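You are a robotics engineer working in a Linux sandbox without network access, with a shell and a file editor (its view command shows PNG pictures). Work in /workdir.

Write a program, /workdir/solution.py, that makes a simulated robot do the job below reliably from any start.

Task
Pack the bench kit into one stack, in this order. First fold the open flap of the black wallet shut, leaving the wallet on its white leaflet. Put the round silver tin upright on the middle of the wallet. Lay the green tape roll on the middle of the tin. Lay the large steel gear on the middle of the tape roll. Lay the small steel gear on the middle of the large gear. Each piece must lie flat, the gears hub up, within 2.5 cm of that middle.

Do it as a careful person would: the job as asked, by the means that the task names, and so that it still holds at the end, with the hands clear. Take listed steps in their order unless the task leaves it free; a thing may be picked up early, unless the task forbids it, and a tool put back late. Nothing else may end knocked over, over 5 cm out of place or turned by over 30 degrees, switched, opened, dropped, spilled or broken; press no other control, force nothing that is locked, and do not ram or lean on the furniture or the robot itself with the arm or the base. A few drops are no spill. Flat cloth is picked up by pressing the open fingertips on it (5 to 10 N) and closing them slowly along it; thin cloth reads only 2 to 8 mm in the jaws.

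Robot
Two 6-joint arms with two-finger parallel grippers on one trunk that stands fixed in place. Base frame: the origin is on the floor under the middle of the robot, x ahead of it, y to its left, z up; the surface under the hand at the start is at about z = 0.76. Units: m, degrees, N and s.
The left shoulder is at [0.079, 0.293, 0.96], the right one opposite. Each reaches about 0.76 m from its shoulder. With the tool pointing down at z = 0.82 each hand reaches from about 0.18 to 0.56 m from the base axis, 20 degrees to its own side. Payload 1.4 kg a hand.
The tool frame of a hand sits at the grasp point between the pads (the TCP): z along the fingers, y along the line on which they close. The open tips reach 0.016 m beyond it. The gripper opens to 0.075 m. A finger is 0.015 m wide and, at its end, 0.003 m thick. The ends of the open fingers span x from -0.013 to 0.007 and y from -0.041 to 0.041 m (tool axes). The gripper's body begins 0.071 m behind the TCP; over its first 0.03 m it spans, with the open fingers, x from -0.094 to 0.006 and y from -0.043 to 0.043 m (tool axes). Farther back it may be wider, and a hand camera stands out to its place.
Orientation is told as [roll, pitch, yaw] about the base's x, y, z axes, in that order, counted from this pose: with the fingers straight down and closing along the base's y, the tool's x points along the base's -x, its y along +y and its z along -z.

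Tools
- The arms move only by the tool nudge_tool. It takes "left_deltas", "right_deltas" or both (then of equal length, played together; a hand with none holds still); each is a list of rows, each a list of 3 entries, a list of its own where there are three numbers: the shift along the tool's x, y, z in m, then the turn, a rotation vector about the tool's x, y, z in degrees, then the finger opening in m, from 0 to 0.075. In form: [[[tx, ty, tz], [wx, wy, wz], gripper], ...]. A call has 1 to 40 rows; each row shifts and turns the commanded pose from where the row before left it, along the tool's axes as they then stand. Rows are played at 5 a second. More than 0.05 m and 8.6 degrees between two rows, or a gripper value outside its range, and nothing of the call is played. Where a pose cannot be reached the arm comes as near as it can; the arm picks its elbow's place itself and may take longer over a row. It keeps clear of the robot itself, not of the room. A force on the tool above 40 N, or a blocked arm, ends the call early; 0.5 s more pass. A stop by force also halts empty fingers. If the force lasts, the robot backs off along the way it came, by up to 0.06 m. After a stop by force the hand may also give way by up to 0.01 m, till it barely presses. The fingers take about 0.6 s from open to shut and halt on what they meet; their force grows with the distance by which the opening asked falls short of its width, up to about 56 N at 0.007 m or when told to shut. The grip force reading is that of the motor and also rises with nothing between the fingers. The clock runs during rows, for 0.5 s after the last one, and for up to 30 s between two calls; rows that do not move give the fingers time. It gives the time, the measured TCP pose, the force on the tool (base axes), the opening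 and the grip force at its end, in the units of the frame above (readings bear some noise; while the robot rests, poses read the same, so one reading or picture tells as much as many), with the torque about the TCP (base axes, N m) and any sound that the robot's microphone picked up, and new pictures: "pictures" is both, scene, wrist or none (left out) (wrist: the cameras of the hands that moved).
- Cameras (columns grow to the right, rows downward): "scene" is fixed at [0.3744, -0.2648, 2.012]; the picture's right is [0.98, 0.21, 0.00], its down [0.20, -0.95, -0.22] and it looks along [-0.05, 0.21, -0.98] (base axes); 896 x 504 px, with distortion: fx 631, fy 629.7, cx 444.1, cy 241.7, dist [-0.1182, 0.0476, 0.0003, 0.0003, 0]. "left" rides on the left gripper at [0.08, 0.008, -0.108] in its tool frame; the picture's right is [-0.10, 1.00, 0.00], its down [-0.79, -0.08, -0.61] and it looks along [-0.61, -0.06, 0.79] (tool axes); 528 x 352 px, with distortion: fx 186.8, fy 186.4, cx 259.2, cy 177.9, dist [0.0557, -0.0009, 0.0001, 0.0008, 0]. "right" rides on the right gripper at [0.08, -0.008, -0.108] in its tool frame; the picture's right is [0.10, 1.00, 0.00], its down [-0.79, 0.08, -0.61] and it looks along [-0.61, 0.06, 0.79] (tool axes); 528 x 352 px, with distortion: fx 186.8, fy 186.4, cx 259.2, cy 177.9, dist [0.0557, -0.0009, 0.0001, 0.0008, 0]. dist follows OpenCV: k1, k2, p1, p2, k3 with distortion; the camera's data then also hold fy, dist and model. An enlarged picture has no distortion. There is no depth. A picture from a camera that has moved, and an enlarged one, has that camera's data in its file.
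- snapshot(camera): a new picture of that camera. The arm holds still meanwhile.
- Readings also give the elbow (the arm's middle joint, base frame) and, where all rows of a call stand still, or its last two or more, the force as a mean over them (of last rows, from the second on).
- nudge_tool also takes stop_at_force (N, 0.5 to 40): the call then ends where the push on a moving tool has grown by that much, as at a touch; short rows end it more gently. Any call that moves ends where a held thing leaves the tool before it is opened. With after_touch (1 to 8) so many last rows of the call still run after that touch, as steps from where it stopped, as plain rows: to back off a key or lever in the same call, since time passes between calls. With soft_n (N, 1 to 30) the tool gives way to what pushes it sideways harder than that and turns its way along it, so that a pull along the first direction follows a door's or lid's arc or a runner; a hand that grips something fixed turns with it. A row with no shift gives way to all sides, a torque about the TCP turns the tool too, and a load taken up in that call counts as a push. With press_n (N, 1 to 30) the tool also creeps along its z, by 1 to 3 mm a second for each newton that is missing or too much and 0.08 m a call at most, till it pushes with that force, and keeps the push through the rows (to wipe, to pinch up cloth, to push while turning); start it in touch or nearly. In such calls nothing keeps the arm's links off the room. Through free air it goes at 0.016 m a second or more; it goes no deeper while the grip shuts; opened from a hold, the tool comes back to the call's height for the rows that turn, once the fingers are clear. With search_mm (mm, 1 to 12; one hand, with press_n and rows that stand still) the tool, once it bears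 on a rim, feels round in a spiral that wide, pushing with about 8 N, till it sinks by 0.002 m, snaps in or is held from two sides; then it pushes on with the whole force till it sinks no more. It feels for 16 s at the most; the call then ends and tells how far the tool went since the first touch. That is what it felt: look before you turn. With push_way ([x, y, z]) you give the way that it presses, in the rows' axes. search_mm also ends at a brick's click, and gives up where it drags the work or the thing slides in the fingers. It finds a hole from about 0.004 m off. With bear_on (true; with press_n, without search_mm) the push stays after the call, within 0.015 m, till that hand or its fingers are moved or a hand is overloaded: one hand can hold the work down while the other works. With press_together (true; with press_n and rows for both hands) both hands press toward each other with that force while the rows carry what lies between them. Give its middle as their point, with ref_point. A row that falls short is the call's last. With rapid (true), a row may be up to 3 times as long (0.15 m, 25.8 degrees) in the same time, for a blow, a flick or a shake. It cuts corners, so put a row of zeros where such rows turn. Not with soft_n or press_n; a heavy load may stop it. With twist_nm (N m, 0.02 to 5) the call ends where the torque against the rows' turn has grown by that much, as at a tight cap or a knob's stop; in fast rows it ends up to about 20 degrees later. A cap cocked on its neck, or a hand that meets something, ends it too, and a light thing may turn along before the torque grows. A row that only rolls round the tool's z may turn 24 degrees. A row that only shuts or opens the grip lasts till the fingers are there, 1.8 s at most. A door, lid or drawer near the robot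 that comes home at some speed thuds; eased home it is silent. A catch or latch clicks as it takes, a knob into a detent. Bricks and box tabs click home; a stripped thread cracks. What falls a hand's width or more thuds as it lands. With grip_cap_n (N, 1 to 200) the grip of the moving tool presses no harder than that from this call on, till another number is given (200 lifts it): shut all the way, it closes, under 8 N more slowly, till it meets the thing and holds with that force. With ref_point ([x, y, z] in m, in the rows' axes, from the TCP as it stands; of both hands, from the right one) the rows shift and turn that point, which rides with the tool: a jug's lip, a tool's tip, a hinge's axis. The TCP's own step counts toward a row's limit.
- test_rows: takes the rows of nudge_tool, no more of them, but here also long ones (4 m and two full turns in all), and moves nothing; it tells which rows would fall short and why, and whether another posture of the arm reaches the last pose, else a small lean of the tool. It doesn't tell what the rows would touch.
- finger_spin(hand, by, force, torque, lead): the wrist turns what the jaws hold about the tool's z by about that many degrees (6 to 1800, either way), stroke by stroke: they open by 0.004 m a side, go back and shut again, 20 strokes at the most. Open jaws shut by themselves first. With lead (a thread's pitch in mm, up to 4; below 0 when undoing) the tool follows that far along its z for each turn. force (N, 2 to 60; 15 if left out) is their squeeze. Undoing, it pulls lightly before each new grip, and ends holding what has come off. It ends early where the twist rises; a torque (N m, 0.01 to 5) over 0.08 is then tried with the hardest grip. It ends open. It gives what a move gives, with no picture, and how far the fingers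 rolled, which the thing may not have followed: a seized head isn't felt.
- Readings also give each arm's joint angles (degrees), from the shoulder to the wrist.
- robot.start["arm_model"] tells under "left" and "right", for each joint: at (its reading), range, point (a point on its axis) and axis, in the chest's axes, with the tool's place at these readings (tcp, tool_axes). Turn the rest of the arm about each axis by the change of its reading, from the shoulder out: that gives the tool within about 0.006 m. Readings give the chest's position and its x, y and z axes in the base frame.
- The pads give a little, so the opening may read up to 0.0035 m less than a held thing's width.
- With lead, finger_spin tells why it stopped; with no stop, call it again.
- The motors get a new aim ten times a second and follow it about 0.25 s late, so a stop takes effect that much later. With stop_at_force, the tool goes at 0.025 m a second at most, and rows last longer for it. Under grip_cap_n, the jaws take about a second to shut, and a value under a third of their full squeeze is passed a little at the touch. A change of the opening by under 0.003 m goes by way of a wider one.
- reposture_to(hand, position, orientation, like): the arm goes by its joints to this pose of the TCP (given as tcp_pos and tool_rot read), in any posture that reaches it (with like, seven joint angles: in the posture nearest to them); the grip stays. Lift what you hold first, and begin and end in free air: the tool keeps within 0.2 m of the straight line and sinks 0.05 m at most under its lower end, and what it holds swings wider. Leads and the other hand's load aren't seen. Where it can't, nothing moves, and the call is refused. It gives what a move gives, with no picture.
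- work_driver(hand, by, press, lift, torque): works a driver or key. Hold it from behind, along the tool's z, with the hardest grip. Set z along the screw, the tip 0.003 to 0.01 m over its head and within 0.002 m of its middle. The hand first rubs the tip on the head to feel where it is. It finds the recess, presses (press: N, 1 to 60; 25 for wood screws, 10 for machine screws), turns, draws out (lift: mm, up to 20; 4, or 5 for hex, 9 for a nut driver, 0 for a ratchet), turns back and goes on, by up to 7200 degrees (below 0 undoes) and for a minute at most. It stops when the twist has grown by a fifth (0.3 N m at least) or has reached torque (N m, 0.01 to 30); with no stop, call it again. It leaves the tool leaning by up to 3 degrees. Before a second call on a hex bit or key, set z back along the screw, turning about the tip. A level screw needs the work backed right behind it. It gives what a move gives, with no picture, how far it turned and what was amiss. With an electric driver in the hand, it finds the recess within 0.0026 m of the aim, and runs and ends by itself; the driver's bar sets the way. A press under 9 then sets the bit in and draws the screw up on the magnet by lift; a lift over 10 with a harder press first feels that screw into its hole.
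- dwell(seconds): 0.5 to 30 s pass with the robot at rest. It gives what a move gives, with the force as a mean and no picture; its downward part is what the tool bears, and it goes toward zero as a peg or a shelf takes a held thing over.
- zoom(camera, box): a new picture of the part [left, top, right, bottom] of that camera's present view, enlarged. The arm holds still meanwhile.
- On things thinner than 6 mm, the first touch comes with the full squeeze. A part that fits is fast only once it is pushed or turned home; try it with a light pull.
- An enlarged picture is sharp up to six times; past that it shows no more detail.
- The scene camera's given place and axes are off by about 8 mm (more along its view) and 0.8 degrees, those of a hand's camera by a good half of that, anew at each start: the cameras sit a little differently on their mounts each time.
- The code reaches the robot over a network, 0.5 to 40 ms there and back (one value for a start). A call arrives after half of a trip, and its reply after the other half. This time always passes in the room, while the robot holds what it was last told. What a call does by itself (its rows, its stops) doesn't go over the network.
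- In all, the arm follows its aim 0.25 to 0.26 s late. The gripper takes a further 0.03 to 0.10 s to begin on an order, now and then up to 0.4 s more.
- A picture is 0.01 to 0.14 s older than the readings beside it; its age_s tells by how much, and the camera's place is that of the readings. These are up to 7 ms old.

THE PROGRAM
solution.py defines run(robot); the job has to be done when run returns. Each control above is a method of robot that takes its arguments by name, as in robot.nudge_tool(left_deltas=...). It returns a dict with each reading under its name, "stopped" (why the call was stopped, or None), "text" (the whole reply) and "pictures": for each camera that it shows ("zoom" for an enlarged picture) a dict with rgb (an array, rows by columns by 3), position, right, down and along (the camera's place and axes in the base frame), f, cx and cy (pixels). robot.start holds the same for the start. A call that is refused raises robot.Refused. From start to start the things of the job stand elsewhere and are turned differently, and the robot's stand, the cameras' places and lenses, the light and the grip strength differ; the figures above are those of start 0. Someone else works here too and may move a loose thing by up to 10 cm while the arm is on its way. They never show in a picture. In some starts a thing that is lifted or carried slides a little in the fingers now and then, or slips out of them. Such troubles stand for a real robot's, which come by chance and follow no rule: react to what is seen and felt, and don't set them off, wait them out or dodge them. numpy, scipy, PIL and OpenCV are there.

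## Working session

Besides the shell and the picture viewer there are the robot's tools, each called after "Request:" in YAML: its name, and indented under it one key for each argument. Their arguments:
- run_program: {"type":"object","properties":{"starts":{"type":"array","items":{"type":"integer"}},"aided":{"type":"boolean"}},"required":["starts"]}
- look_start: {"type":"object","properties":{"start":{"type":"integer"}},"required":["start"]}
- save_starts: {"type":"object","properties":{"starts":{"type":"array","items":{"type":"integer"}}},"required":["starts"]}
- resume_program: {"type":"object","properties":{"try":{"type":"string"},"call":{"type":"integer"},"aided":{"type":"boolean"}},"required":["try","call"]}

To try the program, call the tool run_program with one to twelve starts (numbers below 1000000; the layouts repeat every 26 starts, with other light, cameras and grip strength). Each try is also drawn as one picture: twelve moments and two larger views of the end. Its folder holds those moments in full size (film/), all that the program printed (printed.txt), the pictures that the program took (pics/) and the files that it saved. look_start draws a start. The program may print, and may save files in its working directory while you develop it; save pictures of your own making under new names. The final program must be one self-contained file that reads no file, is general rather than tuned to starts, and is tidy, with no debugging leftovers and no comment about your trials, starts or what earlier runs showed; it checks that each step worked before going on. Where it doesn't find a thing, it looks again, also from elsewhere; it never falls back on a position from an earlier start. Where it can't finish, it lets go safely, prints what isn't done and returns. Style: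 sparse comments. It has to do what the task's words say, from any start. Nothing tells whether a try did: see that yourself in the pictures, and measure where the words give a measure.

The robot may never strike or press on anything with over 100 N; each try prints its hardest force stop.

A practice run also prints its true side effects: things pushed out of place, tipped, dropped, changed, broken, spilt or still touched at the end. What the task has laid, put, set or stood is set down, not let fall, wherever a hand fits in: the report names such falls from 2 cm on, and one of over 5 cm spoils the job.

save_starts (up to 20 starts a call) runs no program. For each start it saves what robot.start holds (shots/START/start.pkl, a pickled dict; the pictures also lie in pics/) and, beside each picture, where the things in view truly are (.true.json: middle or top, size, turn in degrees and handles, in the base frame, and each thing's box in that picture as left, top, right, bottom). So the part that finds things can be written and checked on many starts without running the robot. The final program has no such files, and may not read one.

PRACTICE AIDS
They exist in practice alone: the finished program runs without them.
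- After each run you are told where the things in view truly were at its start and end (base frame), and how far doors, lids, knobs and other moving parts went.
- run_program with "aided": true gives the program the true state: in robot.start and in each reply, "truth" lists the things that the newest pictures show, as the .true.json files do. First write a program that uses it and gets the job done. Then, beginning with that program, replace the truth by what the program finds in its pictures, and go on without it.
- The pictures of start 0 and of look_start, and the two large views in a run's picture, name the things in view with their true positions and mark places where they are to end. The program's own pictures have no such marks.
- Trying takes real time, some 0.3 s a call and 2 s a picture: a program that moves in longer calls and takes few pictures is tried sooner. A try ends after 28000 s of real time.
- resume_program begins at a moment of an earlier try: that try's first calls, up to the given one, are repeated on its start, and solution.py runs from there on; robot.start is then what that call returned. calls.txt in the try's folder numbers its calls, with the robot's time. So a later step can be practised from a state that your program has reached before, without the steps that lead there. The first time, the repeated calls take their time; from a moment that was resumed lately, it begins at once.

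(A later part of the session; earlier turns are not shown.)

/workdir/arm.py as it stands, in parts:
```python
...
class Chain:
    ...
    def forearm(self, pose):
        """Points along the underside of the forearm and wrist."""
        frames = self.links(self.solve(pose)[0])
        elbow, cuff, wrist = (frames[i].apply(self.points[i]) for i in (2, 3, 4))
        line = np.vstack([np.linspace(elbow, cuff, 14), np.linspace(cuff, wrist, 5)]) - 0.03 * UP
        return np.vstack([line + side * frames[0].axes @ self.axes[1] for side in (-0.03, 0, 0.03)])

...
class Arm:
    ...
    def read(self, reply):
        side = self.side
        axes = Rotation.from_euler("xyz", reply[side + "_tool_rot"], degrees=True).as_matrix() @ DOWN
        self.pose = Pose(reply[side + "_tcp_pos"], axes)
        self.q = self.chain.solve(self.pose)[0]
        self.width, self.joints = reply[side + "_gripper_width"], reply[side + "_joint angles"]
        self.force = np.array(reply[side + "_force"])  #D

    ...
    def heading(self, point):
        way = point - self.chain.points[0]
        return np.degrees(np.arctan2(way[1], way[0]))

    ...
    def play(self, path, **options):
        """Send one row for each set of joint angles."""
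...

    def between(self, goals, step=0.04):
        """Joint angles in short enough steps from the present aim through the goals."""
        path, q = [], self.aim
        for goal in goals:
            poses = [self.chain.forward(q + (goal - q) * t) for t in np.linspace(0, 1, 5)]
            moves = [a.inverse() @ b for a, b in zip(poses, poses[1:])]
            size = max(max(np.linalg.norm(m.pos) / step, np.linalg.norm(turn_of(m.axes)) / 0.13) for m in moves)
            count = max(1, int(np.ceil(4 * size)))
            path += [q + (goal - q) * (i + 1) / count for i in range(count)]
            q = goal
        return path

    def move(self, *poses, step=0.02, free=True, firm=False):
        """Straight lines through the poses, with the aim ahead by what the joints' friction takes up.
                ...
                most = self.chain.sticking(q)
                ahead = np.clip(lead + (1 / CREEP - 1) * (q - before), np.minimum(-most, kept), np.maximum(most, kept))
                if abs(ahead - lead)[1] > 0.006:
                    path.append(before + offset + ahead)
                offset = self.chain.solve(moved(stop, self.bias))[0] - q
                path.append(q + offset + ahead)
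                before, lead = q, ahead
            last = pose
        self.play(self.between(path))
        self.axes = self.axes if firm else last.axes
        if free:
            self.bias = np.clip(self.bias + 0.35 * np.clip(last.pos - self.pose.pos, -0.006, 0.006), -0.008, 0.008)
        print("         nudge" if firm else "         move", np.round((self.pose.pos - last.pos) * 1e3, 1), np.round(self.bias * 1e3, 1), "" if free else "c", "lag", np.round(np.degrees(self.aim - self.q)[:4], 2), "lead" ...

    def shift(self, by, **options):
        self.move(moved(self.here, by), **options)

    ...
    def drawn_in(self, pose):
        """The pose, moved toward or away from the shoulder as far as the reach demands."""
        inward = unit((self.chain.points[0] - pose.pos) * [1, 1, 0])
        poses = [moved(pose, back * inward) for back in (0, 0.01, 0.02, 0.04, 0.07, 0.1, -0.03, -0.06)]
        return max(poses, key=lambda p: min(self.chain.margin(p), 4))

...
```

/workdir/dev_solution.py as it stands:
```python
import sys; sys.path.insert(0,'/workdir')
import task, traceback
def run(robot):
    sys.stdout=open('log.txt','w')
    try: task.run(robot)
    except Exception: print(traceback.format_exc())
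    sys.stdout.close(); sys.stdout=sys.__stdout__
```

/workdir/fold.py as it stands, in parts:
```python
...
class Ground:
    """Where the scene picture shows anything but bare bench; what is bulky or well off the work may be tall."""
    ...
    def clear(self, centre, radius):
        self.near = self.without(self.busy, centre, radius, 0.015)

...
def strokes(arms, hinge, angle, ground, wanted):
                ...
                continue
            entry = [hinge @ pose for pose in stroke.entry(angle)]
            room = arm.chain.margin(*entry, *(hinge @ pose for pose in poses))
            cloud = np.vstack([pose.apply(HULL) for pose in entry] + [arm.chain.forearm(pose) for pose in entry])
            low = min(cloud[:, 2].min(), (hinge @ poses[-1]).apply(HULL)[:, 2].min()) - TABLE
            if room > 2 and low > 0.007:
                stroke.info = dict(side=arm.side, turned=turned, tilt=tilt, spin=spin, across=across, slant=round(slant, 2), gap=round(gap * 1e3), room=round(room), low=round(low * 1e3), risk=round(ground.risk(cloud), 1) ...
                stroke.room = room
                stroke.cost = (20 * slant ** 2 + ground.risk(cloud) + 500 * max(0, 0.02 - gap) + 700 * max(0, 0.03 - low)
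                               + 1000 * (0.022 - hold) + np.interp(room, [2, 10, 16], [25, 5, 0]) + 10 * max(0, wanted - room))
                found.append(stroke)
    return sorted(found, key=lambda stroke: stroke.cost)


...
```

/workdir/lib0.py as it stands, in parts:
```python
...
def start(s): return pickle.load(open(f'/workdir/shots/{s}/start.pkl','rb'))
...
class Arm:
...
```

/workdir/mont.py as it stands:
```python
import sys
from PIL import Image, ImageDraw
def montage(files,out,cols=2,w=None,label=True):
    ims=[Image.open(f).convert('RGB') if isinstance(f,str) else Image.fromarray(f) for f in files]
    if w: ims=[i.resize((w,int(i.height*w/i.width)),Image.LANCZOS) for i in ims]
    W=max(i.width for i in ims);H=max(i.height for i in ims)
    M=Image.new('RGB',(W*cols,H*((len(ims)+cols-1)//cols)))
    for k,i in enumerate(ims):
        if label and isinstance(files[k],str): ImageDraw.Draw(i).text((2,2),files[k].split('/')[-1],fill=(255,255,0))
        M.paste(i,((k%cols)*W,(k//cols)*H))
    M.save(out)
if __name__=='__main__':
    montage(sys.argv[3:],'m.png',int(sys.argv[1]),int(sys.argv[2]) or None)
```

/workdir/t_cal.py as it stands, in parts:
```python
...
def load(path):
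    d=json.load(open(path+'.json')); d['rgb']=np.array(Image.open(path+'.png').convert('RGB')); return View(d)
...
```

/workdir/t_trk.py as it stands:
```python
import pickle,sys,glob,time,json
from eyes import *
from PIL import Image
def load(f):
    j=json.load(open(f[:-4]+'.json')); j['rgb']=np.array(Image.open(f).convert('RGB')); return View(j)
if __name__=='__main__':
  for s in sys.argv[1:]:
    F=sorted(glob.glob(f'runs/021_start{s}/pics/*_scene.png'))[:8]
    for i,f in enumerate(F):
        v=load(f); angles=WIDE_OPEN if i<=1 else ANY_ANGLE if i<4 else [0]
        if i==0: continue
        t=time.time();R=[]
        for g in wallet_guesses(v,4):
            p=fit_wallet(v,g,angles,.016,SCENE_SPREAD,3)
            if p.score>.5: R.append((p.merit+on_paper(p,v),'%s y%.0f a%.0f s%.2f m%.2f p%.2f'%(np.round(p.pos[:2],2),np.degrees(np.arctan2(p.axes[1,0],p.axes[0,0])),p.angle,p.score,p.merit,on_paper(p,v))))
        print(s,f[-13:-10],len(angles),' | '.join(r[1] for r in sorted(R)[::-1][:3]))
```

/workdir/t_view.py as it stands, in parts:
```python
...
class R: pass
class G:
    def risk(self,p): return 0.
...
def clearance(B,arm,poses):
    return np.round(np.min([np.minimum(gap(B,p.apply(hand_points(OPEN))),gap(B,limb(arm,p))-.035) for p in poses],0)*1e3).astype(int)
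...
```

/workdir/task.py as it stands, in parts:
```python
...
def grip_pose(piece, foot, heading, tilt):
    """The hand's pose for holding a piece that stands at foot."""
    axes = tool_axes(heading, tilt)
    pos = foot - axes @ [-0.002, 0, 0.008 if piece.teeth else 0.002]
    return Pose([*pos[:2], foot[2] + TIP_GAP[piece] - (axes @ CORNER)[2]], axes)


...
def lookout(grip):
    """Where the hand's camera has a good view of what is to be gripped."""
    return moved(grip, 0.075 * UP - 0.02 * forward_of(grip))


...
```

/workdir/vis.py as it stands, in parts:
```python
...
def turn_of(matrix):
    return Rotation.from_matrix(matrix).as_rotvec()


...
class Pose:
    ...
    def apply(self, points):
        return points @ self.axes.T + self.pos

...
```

Request:
resume_program:
  try: "038_start145"
  call: 133

```text
start 145: the program ran to its end; ended at 501 s after 130 calls; force stops 0; side effects: grease tin/cap is still touched; picture: runs/044_start145/film.png
truly, at the start (base frame, m): wallet flap middle [0.628, 0.097, 0.791], turned to 150.6 degrees (shut 0.0, open 175.0); grease tin middle [0.48, 0.2, 0.773], turned -90.0 degrees; wallet middle [0.602, -0.004, 0.767], turned 76.0 degrees; insulating tape middle [0.39, -0.2, 0.769], turned -79.0 degrees; grease tin lid middle [0.48, 0.2, 0.784], turned -90.0 degrees; large spur gear middle [0.514, -0.227, 0.768], turned 116.0 degrees; small spur gear middle [0.429, 0.008, 0.768], turned -84.0 degrees; parts leaflet middle [0.587, -0.003, 0.762], its own corners [[0.636, -0.1, 0.76], [0.641, -0.09, 0.76], [0.493, -0.042, 0.764], [0.488, -0.051, 0.76]], 52% lying open; motor lead middle [0.617, 0.256, 0.766]; pinion middle [0.643, 0.221, 0.79], turned to -0.0 degrees (shut 0.0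, open 360.0); five-way motor plug middle [0.612, 0.284, 0.764], turned -13.0 degrees; brass-pinion round stepper motor middle [0.642, 0.222, 0.771], turned -146.0 degrees; hollow-ended pulley middle [0.638, 0.299, 0.79], turned to 0.0 degrees (shut 0.0, open 360.0); ferrite-lead round stepper motor middle [0.64, 0.299, 0.77], turned -91.0 degrees; tester power key middle [0.614, -0.2, 0.814], slid to -0.0 (shut 0.0, open 0.002); pinion middle [0.692, 0.209, 0.784], turned to -0.0 degrees (shut 0.0, open 360.0)
truly, at the end (base frame, m): wallet flap middle [0.604, -0.011, 0.776], turned to -0.0 degrees (shut 0.0, open 175.0); grease tin middle [0.576, -0.003, 0.889], turned -109.0 degrees; wallet middle [0.604, -0.011, 0.767], turned 75.0 degrees; insulating tape middle [0.39, -0.2, 0.769], turned -79.0 degrees; grease tin lid middle [0.576, -0.003, 0.9], turned -109.0 degrees; large spur gear middle [0.514, -0.227, 0.768], turned 116.0 degrees; small spur gear middle [0.429, 0.008, 0.768], turned -84.0 degrees; parts leaflet middle [0.591, -0.004, 0.764], its own corners [[0.636, -0.098, 0.76], [0.641, -0.088, 0.76], [0.497, -0.042, 0.767], [0.491, -0.04, 0.76]], 44% lying open; tester power key middle [0.614, -0.2, 0.814], slid to -0.0 (shut 0.0, open 0.002); end-stop lever middle [0.689, 0.141, 0.777], turned to -0.0 degrees (shut 0.0, open 8.0); tester speed dial middle [0.645, -0.21, 0.821], turned to 0.0 degrees (shut 0.0, open 120.0); thin guide rod middle [0.747, 0.089, 0.764], turned -91.0 degrees; end-stop block middle [0.704, 0.154, 0.773], turned -90.0 degrees; thin guide rod middle [0.756, 0.085, 0.764], turned -91.0 degrees; tester run key middle [0.614, -0.231, 0.814], slid to -0.0 (shut 0.0, open 0.002); thick guide rod middle [0.727, 0.14, 0.765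], turned -91.0 degrees
truly, parts that move: wallet flap turns from 0 (shut) to 175 (open) degrees: 150.6 at the start, -0 to 150.6 on the way, -0 at the end; pinion turns from 0 (shut) to 360 (open) degrees: -0 at the start, -0 to -0 on the way, -0 at the end; hollow-ended pulley turns from 0 (shut) to 360 (open) degrees: 0 at the start, 0 to 0 on the way, 0 at the end; tester power key slides from 0 (shut) to 2 (open) mm: -0 at the start, -0 to -0 on the way, -0 at the end; pinion turns from 0 (shut) to 360 (open) degrees: -0 at the start, -0 to -0 on the way, -0 at the end; end-stop lever turns from 0 (shut) to 8 (open) degrees: -0 at the start, -0 to -0 on the way, -0 at the end; tester speed dial turns from 0 (shut) to 120 (open) degrees: 0 at the start, 0 to 0 on the way, 0 at the end; tester run key slides from 0 (shut) to 2 (open) mm: -0 at the start, -0 to -0 on the way, -0 at the end
```

```bash
cd /workdir && d=$(ls -d runs/* | tail -1); echo $d; cat $d/log.txt
```

```text
runs/044_start145
low  [-8.9 -8.8 -8.9] x -4.4 | high [-7.1 -3.8 -3.7] x 0.2 | 1 1
low  [-13.3 -11.8 -11.8] x -4.0 | high [-12.7  -9.   -8.8] x -2.6 | 1 1
low  [-2.  -2.  -2.1] x -0.8 | high [10.9  8.9 12.4] x 3.6 | 1 1
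low  [0.6 0.3 0.2] x 0.7 | high [12.9 10.9 14.2] x 0.3 | 1 1
low  [-4.6 -4.5 -4.5] x 0.1 | high [13.4 13.1 16. ] x 2.2 | 1 3
low  [-7.3 -7.4 -7.4] x -1.7 | high [11.1 12.2 15.6] x 1.9 | 1 3
low  [-10.5 -10.3 -10.3] x -2.2 | high [-3.3 -2.4 -2.3] x -1.6 | 1 3
low  [-12.6 -13.1 -13.1] x -3.7 | high [ 8.   6.8 10.2] x 0.9 | 1 3
low  [-9.2 -9.2 -9.2] x -2.4 | high [0.2 2.  2.4] x -0.3 | 1 4
low  [-7.6 -8.  -8. ] x -3.7 | high [-13.6 -12.1 -11.9] x -3.8 | 1 4
low  [-9.2 -7.8 -7.9] x -1.1 | high [-7.5 -4.  -3.8] x -0.8 | 1 4
low  [-3.1 -3.4 -3.5] x -0.1 | high [3.6 5.1 7.1] x 0.4 | 1 4
low  [-8.5 -8.4 -8.5] x -2.6 | high [-2.9 -2.8 -2.8] x 0.2 | 0.04 3
low  [-13.5 -13.8 -13.8] x -4.1 | high [-2.4 -2.4 -2.3] x -0.5 | 0.04 3
low  [-11.   -8.6  -8.6] x -1.8 | high [-4.7 -4.9 -4.8] x -0.1 | 0.04 3
low  [-15.7 -15.  -14.9] x -4.0 | high [-2.4 -2.1 -2.1] x 0.1 | 0.04 3
low  [-10.5 -10.4 -10.4] x -2.9 | high [-1.6 -1.6 -1.5] x -0.5 | 0.02 3
low  [-13.8 -13.6 -13.6] x -4.0 | high [-3.1 -3.2 -3.2] x 0.1 | 0.02 3
low  [-7.5 -7.8 -7.8] x -3.0 | high [-2.3 -2.3 -2.3] x 0.5 | 0.02 3
low  [-6.9 -7.3 -7.3] x -3.0 | high [-3.2 -3.2 -3.1] x 0.5 | 0.02 3
```

```bash
cd /workdir && python3 - <<'EOF'
s=open('arm.py').read()
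s=s.replace('''    def between(self, goals, step=0.04):
        """Joint angles in short enough steps from the present aim through the goals."""''','''    def between(self, goals, bend=0.2):
        """Joint angles in short enough steps from the present aim through the goals; bend limits the elbow's."""''')
s=s.replace('''            size = max(max(np.linalg.norm(m.pos) / step, np.linalg.norm(turn_of(m.axes)) / 0.13) for m in moves)
            count = max(1, int(np.ceil(4 * size)))
''','''            size = max(max(np.linalg.norm(m.pos) / 0.04, np.linalg.norm(turn_of(m.axes)) / 0.13) for m in moves)
            count = int(np.ceil(max(1, 4 * size, abs(goal - q)[2] / bend)))
''')
s=s.replace('''        self.play(self.between(path))
        self.axes = self.axes if firm else last.axes
        if free:
''','''        self.play(self.between(path, 0.033))
        self.axes = self.axes if firm else last.axes
        if free:
            if room < 40 or np.linalg.norm(last.pos - self.pose.pos) > 0.005:
                self.rest()
''')
s=s.replace('''    def shift(self, by, **options):''','''    def rest(self):
        """Let the arm stop swinging, so that its readings and its camera's pictures agree."""
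        for _ in range(4):
            before = self.pose.pos
            self.read(self.robot.dwell(seconds=0.5))
            if np.linalg.norm(self.pose.pos - before) < 0.001:
                break
            print("         rest", np.round((self.pose.pos - before) * 1e3, 1))  #D

    def shift(self, by, **options):''')
open('arm.py','w').write(s)
EOF
grep -n "between(" *.py | grep -v "^t_\|^built\|^solution"
cat t_view.py; grep -vE "^\s+(move|nudge|lower|stall)" runs/038_start143/log.txt | cut -c1-170 | grep -n -A32 "PLAN large" | head -90
```

```text
arm.py:196:    def between(self, goals, bend=0.2):
arm.py:235:        self.play(self.between(path, 0.033))
arm.py:337:        self.play(self.between(self.way_to(q)))
arm.py:352:        self.play(self.between([self.raised(self.aim - [0.3, 0, 0, 0, 0, 0])]))
from fold import *
from lib0 import start,truth
from t_trk import load
import time,sys,glob
np.set_printoptions(precision=3,suppress=True,linewidth=200)
class R: pass
class G:
    def risk(self,p): return 0.
    def loom(self,p): return 0.
def bench(n):
    for m in (n,n+26):
        if m>=40: continue
        T=truth(m)
        if 'measuring jug' in T and n!=6: return Pose(np.r_[T['measuring jug']['centre'][:2],0])
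        if 'stepper tester' in T and n!=6: return Pose(np.r_[np.array(T['stepper tester']['centre'][:2])+[-.21,-.3],0])
        k='brass-pinion round stepper motor'
        if k in T:
            A=turn(np.radians(T[k]['yaw']+146)*UP); return Pose(np.r_[T[k]['centre'][:2],0]+A@[-.202,-.703,0],A)
    return Pose([.44,-.53,0])
def limb(arm,pose):
    c=arm.chain;q=c.solve(pose)[0];P=Pose([0,0,0]);pts=[]
    for axis,point,angle in zip(c.axes,c.points,q-c.zero):
        pts.append(P.apply(point)); s=turn(axis*angle); P=P@Pose(point-s@point,s)
    return np.vstack([np.linspace(pts[2],pts[3],10),np.linspace(pts[3],pts[4],4)])
def gap(B,pts):
    L=B.local(pts); jug=np.hypot(np.maximum(np.hypot(L[:,0],L[:,1]-.02)-.085,0),np.maximum(L[:,2]-.956,0))
    bath=np.linalg.norm(np.maximum(np.abs(L-[.26,0.03,.76])-[.1,.14,.17],0),axis=1)
    return np.array([jug.min(),bath.min()])
def clearance(B,arm,poses):
    return np.round(np.min([np.minimum(gap(B,p.apply(hand_points(OPEN))),gap(B,limb(arm,p))-.035) for p in poses],0)*1e3).astype(int)
def parked(n):
    for d in sorted(glob.glob(f'runs/02[1-57-9]_start{n}')+glob.glob(f'runs/0[3-9]?_start{n}'))[::-1]:
        f=[x for x in sorted(glob.glob(d+'/pics/*scene.png')) if not x.split('/')[-1].startswith('000')]
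        if f: return load(f[0])
if __name__=='__main__':
  for n in [int(a) for a in sys.argv[1:]] or range(26):
    r=R();r.start=start(n);T=truth(n);arms=[Arm(r,'left'),Arm(r,'right')]
    if 'wallet flap' not in T: print(n,'no');continue
    y=np.radians(T['wallet']['yaw']);hinge=Pose(T['wallet flap']['pivot'],turn(y*UP));angle=T['wallet flap']['now']
    for a in arms:
        v=View(r.start['pictures'][a.side]);a.camera=a.pose.inverse()@Pose(v.pos,v.axes)
    t=time.time(); B=bench(n); v=parked(n); g=G()
    if v:
        g=Ground(v,hinge.pos,hinge.pos)
        for x, radius in ((-0.08, 0.075), (-0.04, 0.075), (0, 0.055), (-0.055 * np.cos(np.radians(angle)), 0.05)): g.clear(hinge.apply(np.array([x, 0, 0])), radius)
    s,h,u=plan_fold(arms,hinge,angle,g)
    print(n,'g' if v else '',*s.info.values(),h and h.info,u,end=' ')
    vp=viewpoint(s.arm,hinge@s.entry(angle)[0],hinge,angle,h,g)
    print('      gaps stroke',clearance(B,s.arm,[hinge@p for p in s.entry(angle)]),'view',clearance(B,s.arm,[vp]),'hold',h and clearance(B,arms[s.arm is arms[0]],[hinge@h]),round(time.time()-t,1))
61:PLAN large gear right 0.0 39 39
62-see large gear 0.728 off [-10.5  13.8 -13.1] lean [1.4 4. ]
63-see large gear 0.715 off [-1.5  1.9  1.8] lean [0.9 4. ]
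64-at grip [-0.176 -0.122 -0.126] [-0.1 -1.   3.1]
65-gripped 51.1
66-         TEXT stopped in row 3 (right hand): the held thing left the tool; the commanded pose is now the measured one
67-STOP 301.2 0.0152
68-FAILED the right arm did not get through (stopped in row 3 (right hand): the held thing left the tool; the commanded pose is now the measured one)
69-scene wallet 0.998 [0.544 0.018 0.771] yaw 97.3 angle 0.0
70-stacked? large gear 0.265 [-27.6 -16.3  46.7]
71-stacked? green tape roll 0.978 [ 0.8 -8.7 27.7]
72-      on silver tin 1.0 [ 3.3 -1.  27.7]
73-found large gear [ 0.447 -0.375  0.761] 0.699
74:PLAN large gear right 0.0 33 33
75-see large gear 0.748 off [-10.8  13.1 -11.4] lean [1.  4.1]
76-   poor 0.112
77-see large gear 0.281 off [35.8 -7.1  0.5] lean [ 4.9 24.9]
78-FAILED the large gear has moved
79-scene wallet 0.998 [0.544 0.018 0.771] yaw 97.3 angle 0.0
80-stacked? large gear 0.259 [-27.4 -16.7  46.7]
81-stacked? green tape roll 0.978 [ 0.8 -8.7 27.7]
82-      on silver tin 1.0 [ 3.3 -1.  27.7]
83-found large gear [ 0.422 -0.428  0.761] 0.675
84:PLAN large gear right -60.0 33 33
85-see large gear 0.74 off [-7.9  9.2 -3.4] lean [-1.2  2.5]
86-see large gear 0.77 off [0.3 1.7 1.6] lean [-1.8  2.6]
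87-at grip [-2.1  0.3  0.9] [-3.  -0.6  3.2]
88-gripped 51.1
89-see large gear 0.667 off [ 2.   1.4 -0.7] lean [1.3 2. ]
90-see green tape roll 0.91 off [ -5.1   0.6 -10.5] lean [-0.4  3.3]
91-drift right [ 9.9 -1.8  0. ]
92-place 0 miss [  8.8   5.8 -51.5] tip [-1.7  1.3]
93-see large gear 0.745 off [-0.893 -0.402  0.713] lean [-1.5  4.6]
94-see green tape roll 0.9 off [-0.6  0.4  1.3] lean [-0.7  3.5]
95-place 1 miss [  0.2   1.7 -14.1] tip [ 0.8 -1.1]
96-see large gear 0.761 off [-0.09  -0.005 -0.056] lean [-2.2  6.1]
97-see green tape roll 0.886 off [-3.8 -1.4  3.1] lean [-2.   2.7]
98-place 2 miss [-5.1 -1.   0.7] tip [ 0.2 -3.3]
99-see large gear 0.731 off [ 0.005  0.167 -0.512] lean [-2.8  4.1]
100-see green tape roll 0.905 off [-1.3 -0.6 -2. ] lean [-1.   3.2]
101-place 3 miss [ -0.4   0.6 -19.2] tip [ 1.7 -0.9]
102-see large gear 0.763 off [-0.111 -0.214  0.559] lean [-3.9  6.7]
103-see green tape roll 0.885 off [ 0.7 -2.2  0.8] lean [-1.5  3.4]
104-place 4 miss [ 0.6 -0.4 -1.6] tip [ 2.5 -3.3]
105-scene wallet 0.999 [0.542 0.016 0.771] yaw 93.6 angle 0.0
106-stacked? large gear 0.906 [ 0.7 -8.3 46.7]
107-      on green tape roll 0.95 [ 0.4  0.4 19. ]
108-found small gear [ 0.425 -0.095  0.76 ] 0.785
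109-PLAN small gear right 0.0 30 30
110-see small gear 0.753 off [ -5.7  -3.7 -10.8] lean [-1.9  3.8]
111-see small gear 0.81 off [-1.4 -0.7  1.8] lean [-2.2  3.4]
112-at grip [-0.987  0.141 -0.355] [-0.5 -0.6  3. ]
113-gripped 38.9
114-see small gear 0.684 off [ 1.6  0.6 -1.3] lean [-0.723  0.57 ]
115-see large gear 0.723 off [-4.9 -3.7 -9.1] lean [-0.9  4. ]
116-drift right [11.  -4.2  0. ]
```

```bash
cd /workdir && cat t_grip.py; ls runs/038_start143/pics | grep scene | head -30; cat t_trk.py | head -20
```

```text
from t_view import *
import task
from task import *
task.log=lambda *a:None
NAMES={TIN:'grease tin',TAPE:'insulating tape',LARGE:'large spur',SMALL:'small spur'}
Arm.reaches=lambda *a:True
rng=np.random.default_rng(0)
for n in [int(a) for a in sys.argv[1:]] or range(26):
    r=R();r.start=start(n);T=truth(n);arms=[Arm(r,'left'),Arm(r,'right')]
    y=np.radians(T['wallet']['yaw']);hinge=Pose(T['wallet flap']['pivot'],turn(y*UP))
    B=bench(n); v=parked(n)
    if not v or n==24: continue
    out=[]; h=0
    for p in PIECES:
        t=next(T[k] for k in T if k.startswith(NAMES[p][:10])); foot=np.r_[t['centre'][:2],TABLE]
        seat=hinge.apply(SEAT)+h*UP; h+=p.height
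        feet=[foot]
        if p in (TAPE,LARGE):
            d=unit((B.pos-foot)*[1,1,0]); f=foot+0.1*d
            if np.linalg.norm((f-B.pos)[:2])>0.12: pass
        for i,f in enumerate(feet):
            g=Ground(v,hinge.pos,f); g.clear(foot,p.radius+.012); g.clear(f,p.radius+.012)
            pl=plan_grip(arms,p,f,seat,g,[])
            if not pl:
                sp=free_spot(arms,p,[seat]+[np.r_[T[k]['centre'][:2],TABLE] for k in T if k.startswith(tuple(v[:10] for v in NAMES.values()))],g)
                out.append('RELAY%s%s'%(sp[:2],[bool(plan_grip(arms,p,a,b,g,[])) for a,b in((f,sp),(sp,seat))])); continue
            arm,heading,tilt,end=pl
            pose=grip_pose(p,f,heading,tilt); c=clearance(B,arm,[pose,arm.drawn_in(lookout(pose))])
            out.append('%s%s%+d/%d/%d%s'%('*'*i,arm.side[0],round(heading-arm.heading(f)),tilt,end,c if c.min()<50 else ''))
    print(n,*out,sep='  ')
000_scene.json
000_scene.png
008_scene.json
008_scene.png
088_scene.json
088_scene.png
116_scene.json
116_scene.png
126_scene.json
126_scene.png
161_scene.json
161_scene.png
194_scene.json
194_scene.png
223_scene.json
223_scene.png
239_scene.json
239_scene.png
277_scene.json
277_scene.png
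306_scene.json
306_scene.png
import pickle,sys,glob,time,json
from eyes import *
from PIL import Image
def load(f):
    j=json.load(open(f[:-4]+'.json')); j['rgb']=np.array(Image.open(f).convert('RGB')); return View(j)
if __name__=='__main__':
  for s in sys.argv[1:]:
    F=sorted(glob.glob(f'runs/021_start{s}/pics/*_scene.png'))[:8]
    for i,f in enumerate(F):
        v=load(f); angles=WIDE_OPEN if i<=1 else ANY_ANGLE if i<4 else [0]
        if i==0: continue
        t=time.time();R=[]
        for g in wallet_guesses(v,4):
            p=fit_wallet(v,g,angles,.016,SCENE_SPREAD,3)
            if p.score>.5: R.append((p.merit+on_paper(p,v),'%s y%.0f a%.0f s%.2f m%.2f p%.2f'%(np.round(p.pos[:2],2),np.degrees(np.arctan2(p.axes[1,0],p.axes[0,0])),p.angle,p.score,p.merit,on_paper(p,v))))
        print(s,f[-13:-10],len(angles),' | '.join(r[1] for r in sorted(R)[::-1][:3]))
```

```bash
cd /workdir && cat > t_jug.py <<'EOF'
from t_view import *
from task import *
from PIL import Image
import pickle
r=R(); r.start=start(13); arms=[Arm(r,'left'),Arm(r,'right')]; arm=arms[1]
v=load('runs/038_start143/pics/239_scene.png')
wallet=np.array([0.544,0.018,0.771]); foot=np.array([0.422,-0.428,0.76])
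g=Ground(v,wallet,foot); g.clear(foot,LARGE.radius+.012)
B=Pose([.39,-.58,0])
for turned in range(-60,61,15):
    out=[]
    for tilt in (24,33,42):
        p=grip_pose(LARGE,foot,arm.heading(foot)+turned,tilt)
        cloud=np.vstack([p.apply(HULL),arm.chain.forearm(p)])
        out.append('%5.1f %s'%(g.risk(cloud),clearance(B,arm,[p,arm.drawn_in(lookout(p))])))
    print(turned,*out,sep=' | ')
im=np.hstack([g.plan.rgb,np.dstack([np.clip(g.tall*100,0,255),g.near*200,0*g.near]).astype(np.uint8)])
p=grip_pose(LARGE,foot,arm.heading(foot)-60,33)
for c in ((p.apply(HULL)[:,:2]-g.plan.origin)/g.plan.step).astype(int): im[c[1],c[0]]=im[c[1],c[0]+500]=(0,0,255)
Image.fromarray(im[:300]).resize((1800,540)).save('m1.png')
EOF
python3 t_jug.py; python3 mont.py 1 1500 runs/038_start143/pics/239_scene.png m1.png
```

```text
-60 |   6.9 [ 0 55] |   4.3 [ 0 58] |   3.5 [13 61]
-45 |  13.1 [ 0 45] |   9.8 [ 0 52] |   8.1 [ 0 59]
-30 |  17.4 [ 0 41] |  15.5 [ 0 52] |  13.2 [ 0 63]
-15 |  20.7 [ 0 43] |  18.0 [ 0 57] |  18.6 [ 0 73]
0 |  20.6 [ 0 56] |  20.0 [ 0 72] |  19.7 [ 0 88]
15 |  12.4 [ 0 68] |  12.3 [ 0 84] |  12.8 [  0 100]
30 |   9.5 [ 0 58] |  10.9 [ 0 74] |  12.3 [ 0 91]
45 |   8.5 [-2 47] |  10.5 [-12  62] |  14.2 [-15  77]
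60 |   9.6 [-9 42] |  14.7 [-26  54] |  18.5 [-35  67]
```

View /workdir/m.png

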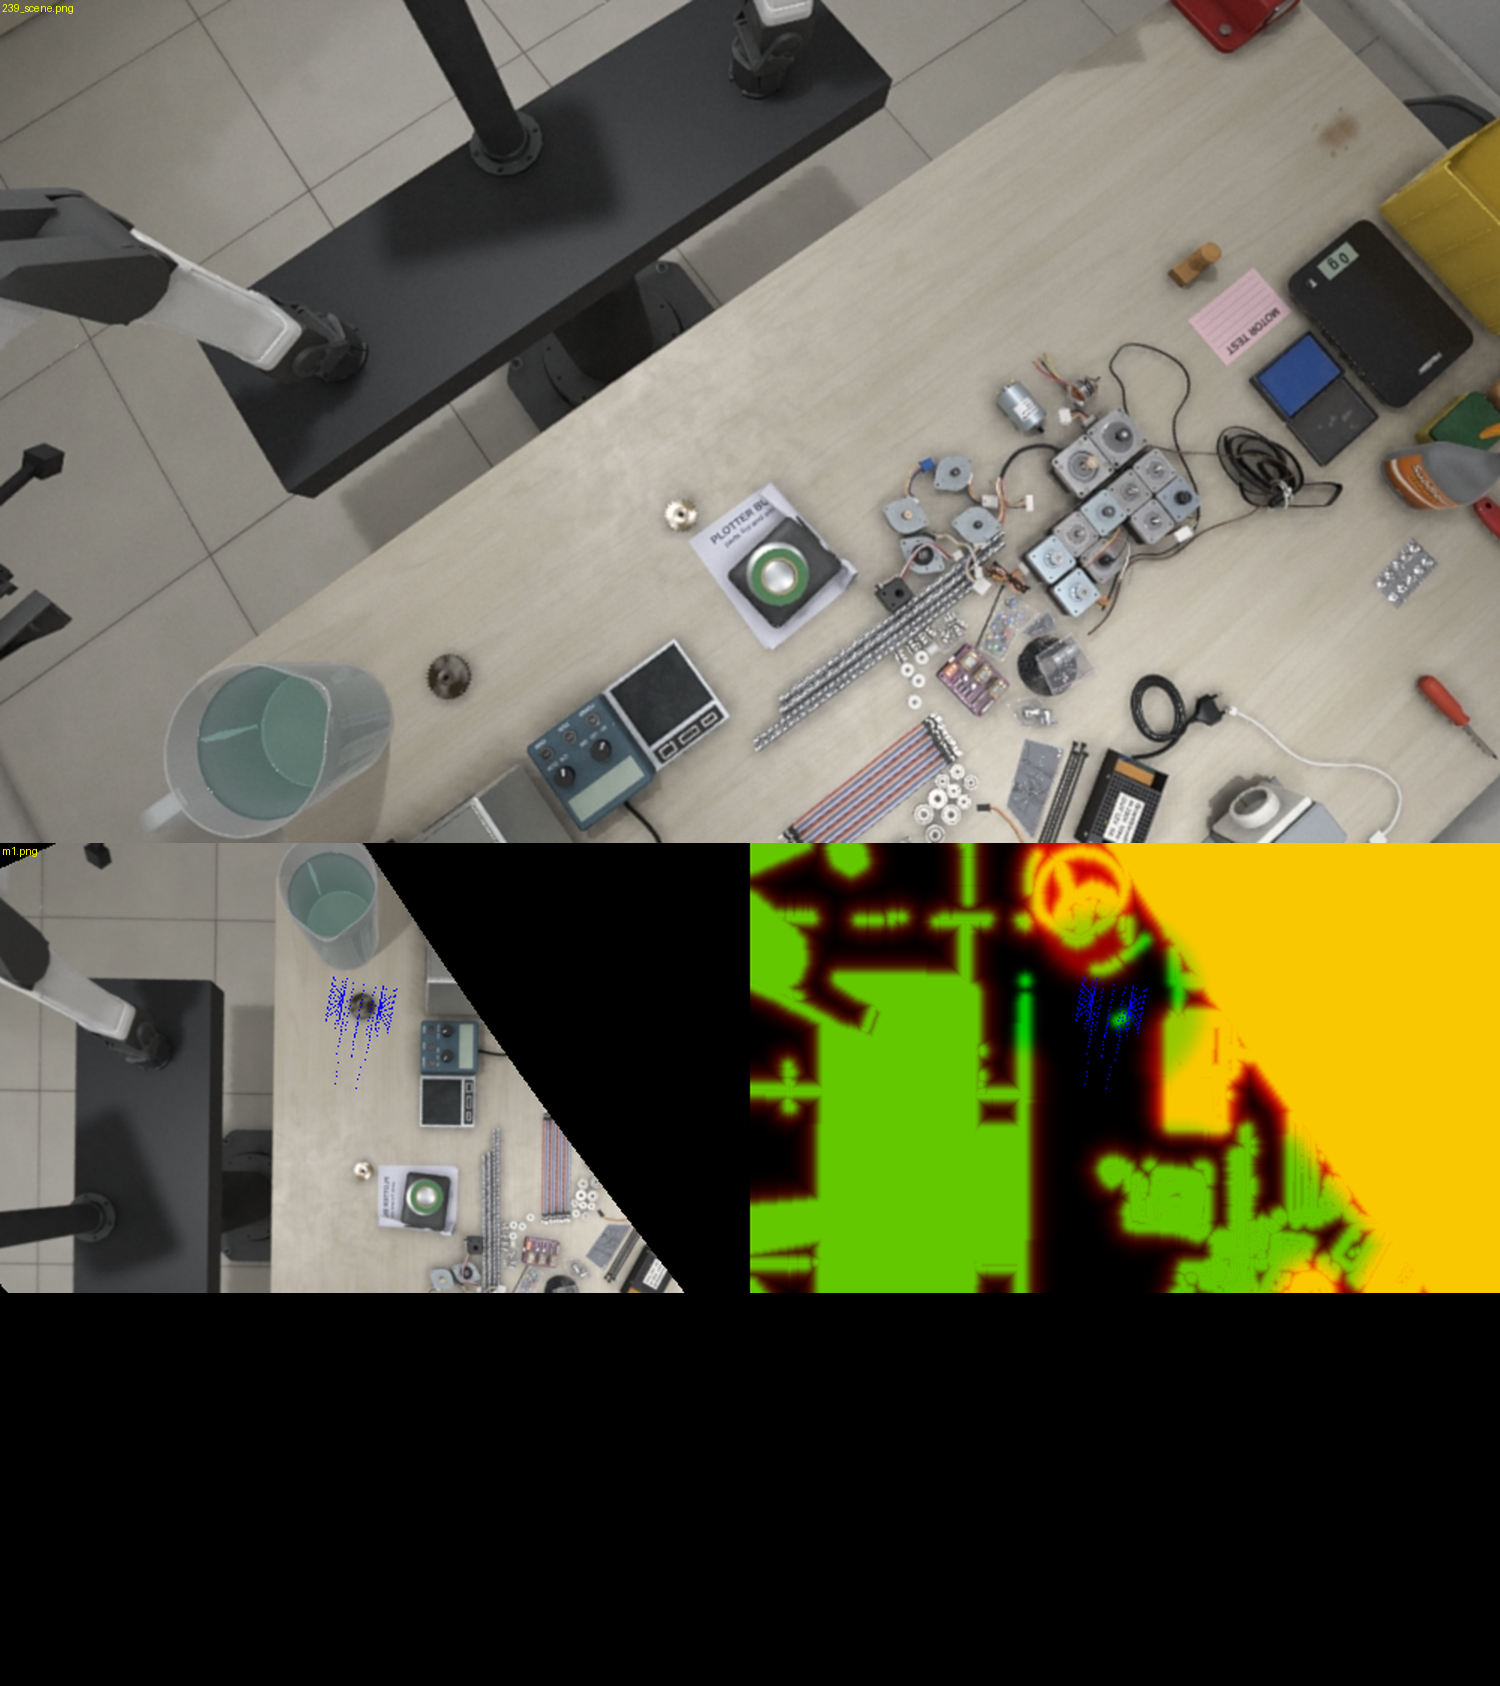

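```bash
cd /workdir && for s in 146 153; do echo == $s; grep -B14 -A12 -E "FAILED (the hand did not|something in|something is)" runs/038_start$s/log.txt | cut -c1-210; done
```

```text
== 146
wallet left 0.897 off [  6.8 -12.6  16.6] angle 139.4 skew [ 4.7 -0.4  2.3]
drift left [24.4 -5.6  0. ]
         move [-0.8  0.1 -4.5] [-0.1  0.5  0.7]  lag [-0.01  0.55  0.4  -0.45] lead [ 0.07  0.91  0.34 -0.2 ] room 46
         move [-1.5 -0.1 -1.7] [0.4 0.5 1.3]  lag [-0.31  0.89 -0.66  0.2 ] lead [-0.2   0.93 -0.34  0.2 ] room 46
         move [-0.4  0.1 -1.3] [0.6 0.5 1.7]  lag [-0.24  0.83 -0.74  0.15] lead [-0.2   0.95 -0.34 -0.2 ] room 46
         move [-0.6 -0.8  0.3] [0.8 0.7 1.6]  lag [-0.06  0.89 -0.44  0.17] lead [ 0.12  0.95 -0.34  0.2 ] room 46
         move [-0.3  1.1 -1.4] [0.9 0.3 2.1]  lag [-0.18  0.67  0.28 -0.3 ] lead [-0.2   0.95  0.34 -0.2 ] room 53
         nudge [-2.1 -0.6 -2.7] [1.6 0.5 3. ]  lag [ 0.01  0.72  0.15 -0.4 ] lead [ 0.2   0.96  0.75 -0.84] room 53
         nudge [4.  0.2 1.4] [0.2 0.4 2.5]  lag [-0.17  0.38  0.33 -1.13] lead [-0.2   0.96 -0.34 -1.23] room 53
         nudge [ 1.5 -1.5  2.2] [0.2 0.4 2.5] c lag [ 0.03  1.03 -0.12  0.23] lead [ 0.2   0.96  0.46 -1.35] room 53
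         nudge [-1.7  1.6 -3.7] [0.2 0.4 2.5] c lag [-0.11  0.76 -0.07  0.28] lead [-0.2   1.31  0.34 -0.2 ] room 55
         nudge [-1.9 -0.5 -1.3] [0.2 0.4 2.5] c lag [ 0.05  0.64 -0.36 -0.24] lead [ 0.2   1.05 -0.34 -0.2 ] room 55
         nudge [-0.3  1.2 -0.4] [0.2 0.4 2.5] c lag [-0.12  0.58 -0.25  0.15] lead [-0.2   0.96 -0.34  0.2 ] room 54
      lower 15.9(-2.7) 9.4(1.4) 2.2(2.2) -6.5(-3.7) -12.8(-1.3) -15.4(-0.4) [-0.3  1.2]
FAILED the hand did not meet the wallet
         move [1.8 0.8 3.3] [0.2 0.4 2.5] c lag [-0.23 -0.83  0.5   0.25] lead [-0.2  -0.9   0.34  0.2 ] room 53
scene wallet 0.845 [ 0.596 -0.003  0.771] yaw -52.3 angle 142.6
         move [ 1.8  0.4 -3.4] [-0.6 -0.1  1.2]  lag [-0.19  0.23  0.08  0.25] lead [-0.2   0.9  -0.34  0.2 ] room 15
         move [-1.6  0.3 -2.4] [-0.1 -0.2  2. ]  lag [-0.08  0.36  0.14 -0.26] lead [-0.08  0.99 -0.34  0.2 ] room 7
wallet right 0.959 off [-7.6 -3.2 -1.7] angle 138.8 skew [ 0.1 -3.   1.9]
drift right [  8.2 -15.6   0. ]
{'side': 'right', 'turned': 30, 'tilt': 46, 'spin': -45, 'across': 0.022, 'slant': np.float64(0.53), 'gap': 46, 'room': 19, 'low': 35, 'risk': 17.4} (0, 40, 45, 0.018, 69) 75.0
         move [ 0.7  1.7 -3.5] [-0.3 -0.6  1.2]  lag [-0.07  1.28 -1.05  0.66] lead [-0.2   0.95  0.34 -0.2 ] room 6
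         move [-0.6 -0.3 -1.4] [-0.  -0.5  1.7]  lag [ 0.22  1.73 -2.4   1.49] lead [ 0.2   0.96 -0.34  0.2 ] room 6
         move [0.  1.5 1.1] [-0.1 -1.   1.3]  lag [-0.01  0.87  0.5  -0.54] lead [-0.2   0.98  0.34 -0.2 ] room 15
wallet left 0.878 off [-20.4  -7.1 -12.5] angle 136.1 skew [ 0.7 -3.1  1.5]
drift left [14.3 -9.1 -0. ]
== 153
         nudge [3.2 2.2 2.9] [0.6 0.1 2. ] c lag [-0.17  0.68  0.01 -0.36] lead [-0.13  0.97 -0.34 -0.91] room 22
         nudge [3.5 2.9 4.3] [0.6 0.1 2. ] c lag [-0.09  0.81  0.47  0.2 ] lead [-0.01  0.93  0.34 -0.81] room 22
      stall 18.7(-0.1) 9.2(1.2) 0.1(0.1) -4.7(0.2) -6.8(2.9) -7.5(4.3) -8.0(3.5) [4.  2.7]
pinned [ 4.   2.9 -7.9] [0.7 1.7 3.8]
viewpoint 3.91 [-105.   38.   54.] [-16.  17.  40.]
         move [ 0.5 -0.8 -2.5] [-0.2  0.3  0.9]  lag [ 0.17  0.66 -0.61  0.24] lead [ 0.2   0.86 -0.34 -0.2 ] room 43
         move [ 1.3  1.  -1.2] [-0.6 -0.1  1.3]  lag [ 0.09  0.56 -0.28  0.42] lead [-0.03  0.88 -0.34  0.2 ] room 43
         move [-1.4  0.1 -2.7] [-0.1 -0.1  2.2]  lag [0.17 0.46 0.33 0.05] lead [0.2  0.9  0.34 0.2 ] room 43
         move [ 1.   1.3 -1.3] [-0.5 -0.6  2.7]  lag [ 0.03  0.33  0.55 -0.14] lead [-0.2   0.9   0.34 -0.2 ] room 54
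wallet left 0.888 off [5.3 2.8 9.4] angle 152.2 skew [ 0.2  0.9 -4. ]
         move [ 5.3 -1.1 11.1] [-2.4 -0.2  0.6]  lag [-0.14  1.14  1.27  0.39] lead [-0.2   1.03  0.34 -0.2 ] room 44
         nudge [ 9.3  0.7 11. ] [-4.5 -0.4 -1.5]  lag [0.1  1.39 1.48 2.51] lead [-0.21  1.73  0.34 -0.2 ] room 47
      stall 19.0(11.0) [9.3 0.7]
         move [10.4  3.5 16.4] [-4.5 -0.4 -1.5] c lag [0.81 1.57 0.58 2.99] lead [ 0.2   1.04 -0.34  0.2 ] room 42
FAILED something is in the way of the left hand
         move [-3.1 -0.9 -3. ] [-4.5 -0.4 -1.5] c lag [-0.25 -1.33  0.55  0.53] lead [-0.2  -0.98  0.34  0.2 ] room 46
         move [2.9 0.7 4. ] [0.6 0.1 2. ] c lag [-0.03 -0.71  0.73  0.12] lead [-0.2  -0.7   0.34  0.2 ] room 21
scene wallet 0.913 [ 0.566 -0.007  0.771] yaw 13.2 angle 125.5
         move [-1.1  0.4 -3.5] [ 0.4 -0.1  1.2]  lag [-0.34  1.19 -1.56  0.86] lead [-0.2   0.93 -0.34  0.2 ] room 9
         move [-0.8  0.5  0.6] [ 0.7 -0.3  1. ]  lag [-0.34  0.92  0.3  -0.33] lead [-0.2   0.95  0.34 -0.2 ] room 19
wallet right 0.975 off [-12.   -8.6  -6.8] angle 130.1 skew [ 0.7 -0.5  1.9]
drift right [-3.3  1.7 -0. ]
{'side': 'left', 'turned': -30, 'tilt': 54, 'spin': 57, 'across': -0.022, 'slant': np.float64(0.69), 'gap': 28, 'room': 20, 'low': 36, 'risk': 14.9} (15, 40, 90, 0, 21) 60.0
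         move [-0.9  0.9 -2.1] [ 1.  -0.6  1.7]  lag [-0.03  0.52  0.06 -0.09] lead [ 0.2   0.68  0.34 -0.2 ] room 23
         move [ 0.5 -1.6 -1.2] [ 0.8 -0.1  2.1]  lag [-0.22  0.55 -0.64 -0.06] lead [-0.2   0.69 -0.34 -0.2 ] room 23
         move [ 0.3 -0.3  0.3] [0.7 0.  2. ]  lag [ 0.13  0.6  -0.33  0.01] lead [ 0.2   0.71 -0.11 -0.2 ] room 23
         move [-0.9  0.9 -0.4] [ 1.  -0.3  2.2]  lag [ 0.02  0.56  0.11 -0.03] lead [ 0.2   0.72  0.34 -0.2 ] room 23
```

```bash
cd /workdir && python3 - <<'EOF'
s=open('fold.py').read()
old='''                stroke.cost = (20 * slant ** 2 + ground.risk(cloud) + 500 * max(0, 0.02 - gap) + 700 * max(0, 0.03 - low)
                               + 1000 * (0.022 - hold) + np.interp(room, [2, 10, 16], [25, 5, 0]) + 10 * max(0, wanted - room))
'''
new='''                stroke.cost = (20 * slant ** 2 + 1000 * (0.022 - hold) + 500 * max(0, 0.02 - gap)
                               + ground.risk(cloud) + 700 * max(0, 0.03 - low)
                               + np.interp(room, [2, 10, 16], [25, 5, 0]) + 10 * max(0, wanted - room))
'''
assert old in s
open('fold.py','w').write(s.replace(old,new))
EOF
cp dev_solution.py solution.py; python3 build.py
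```

```text
1870 lines
```

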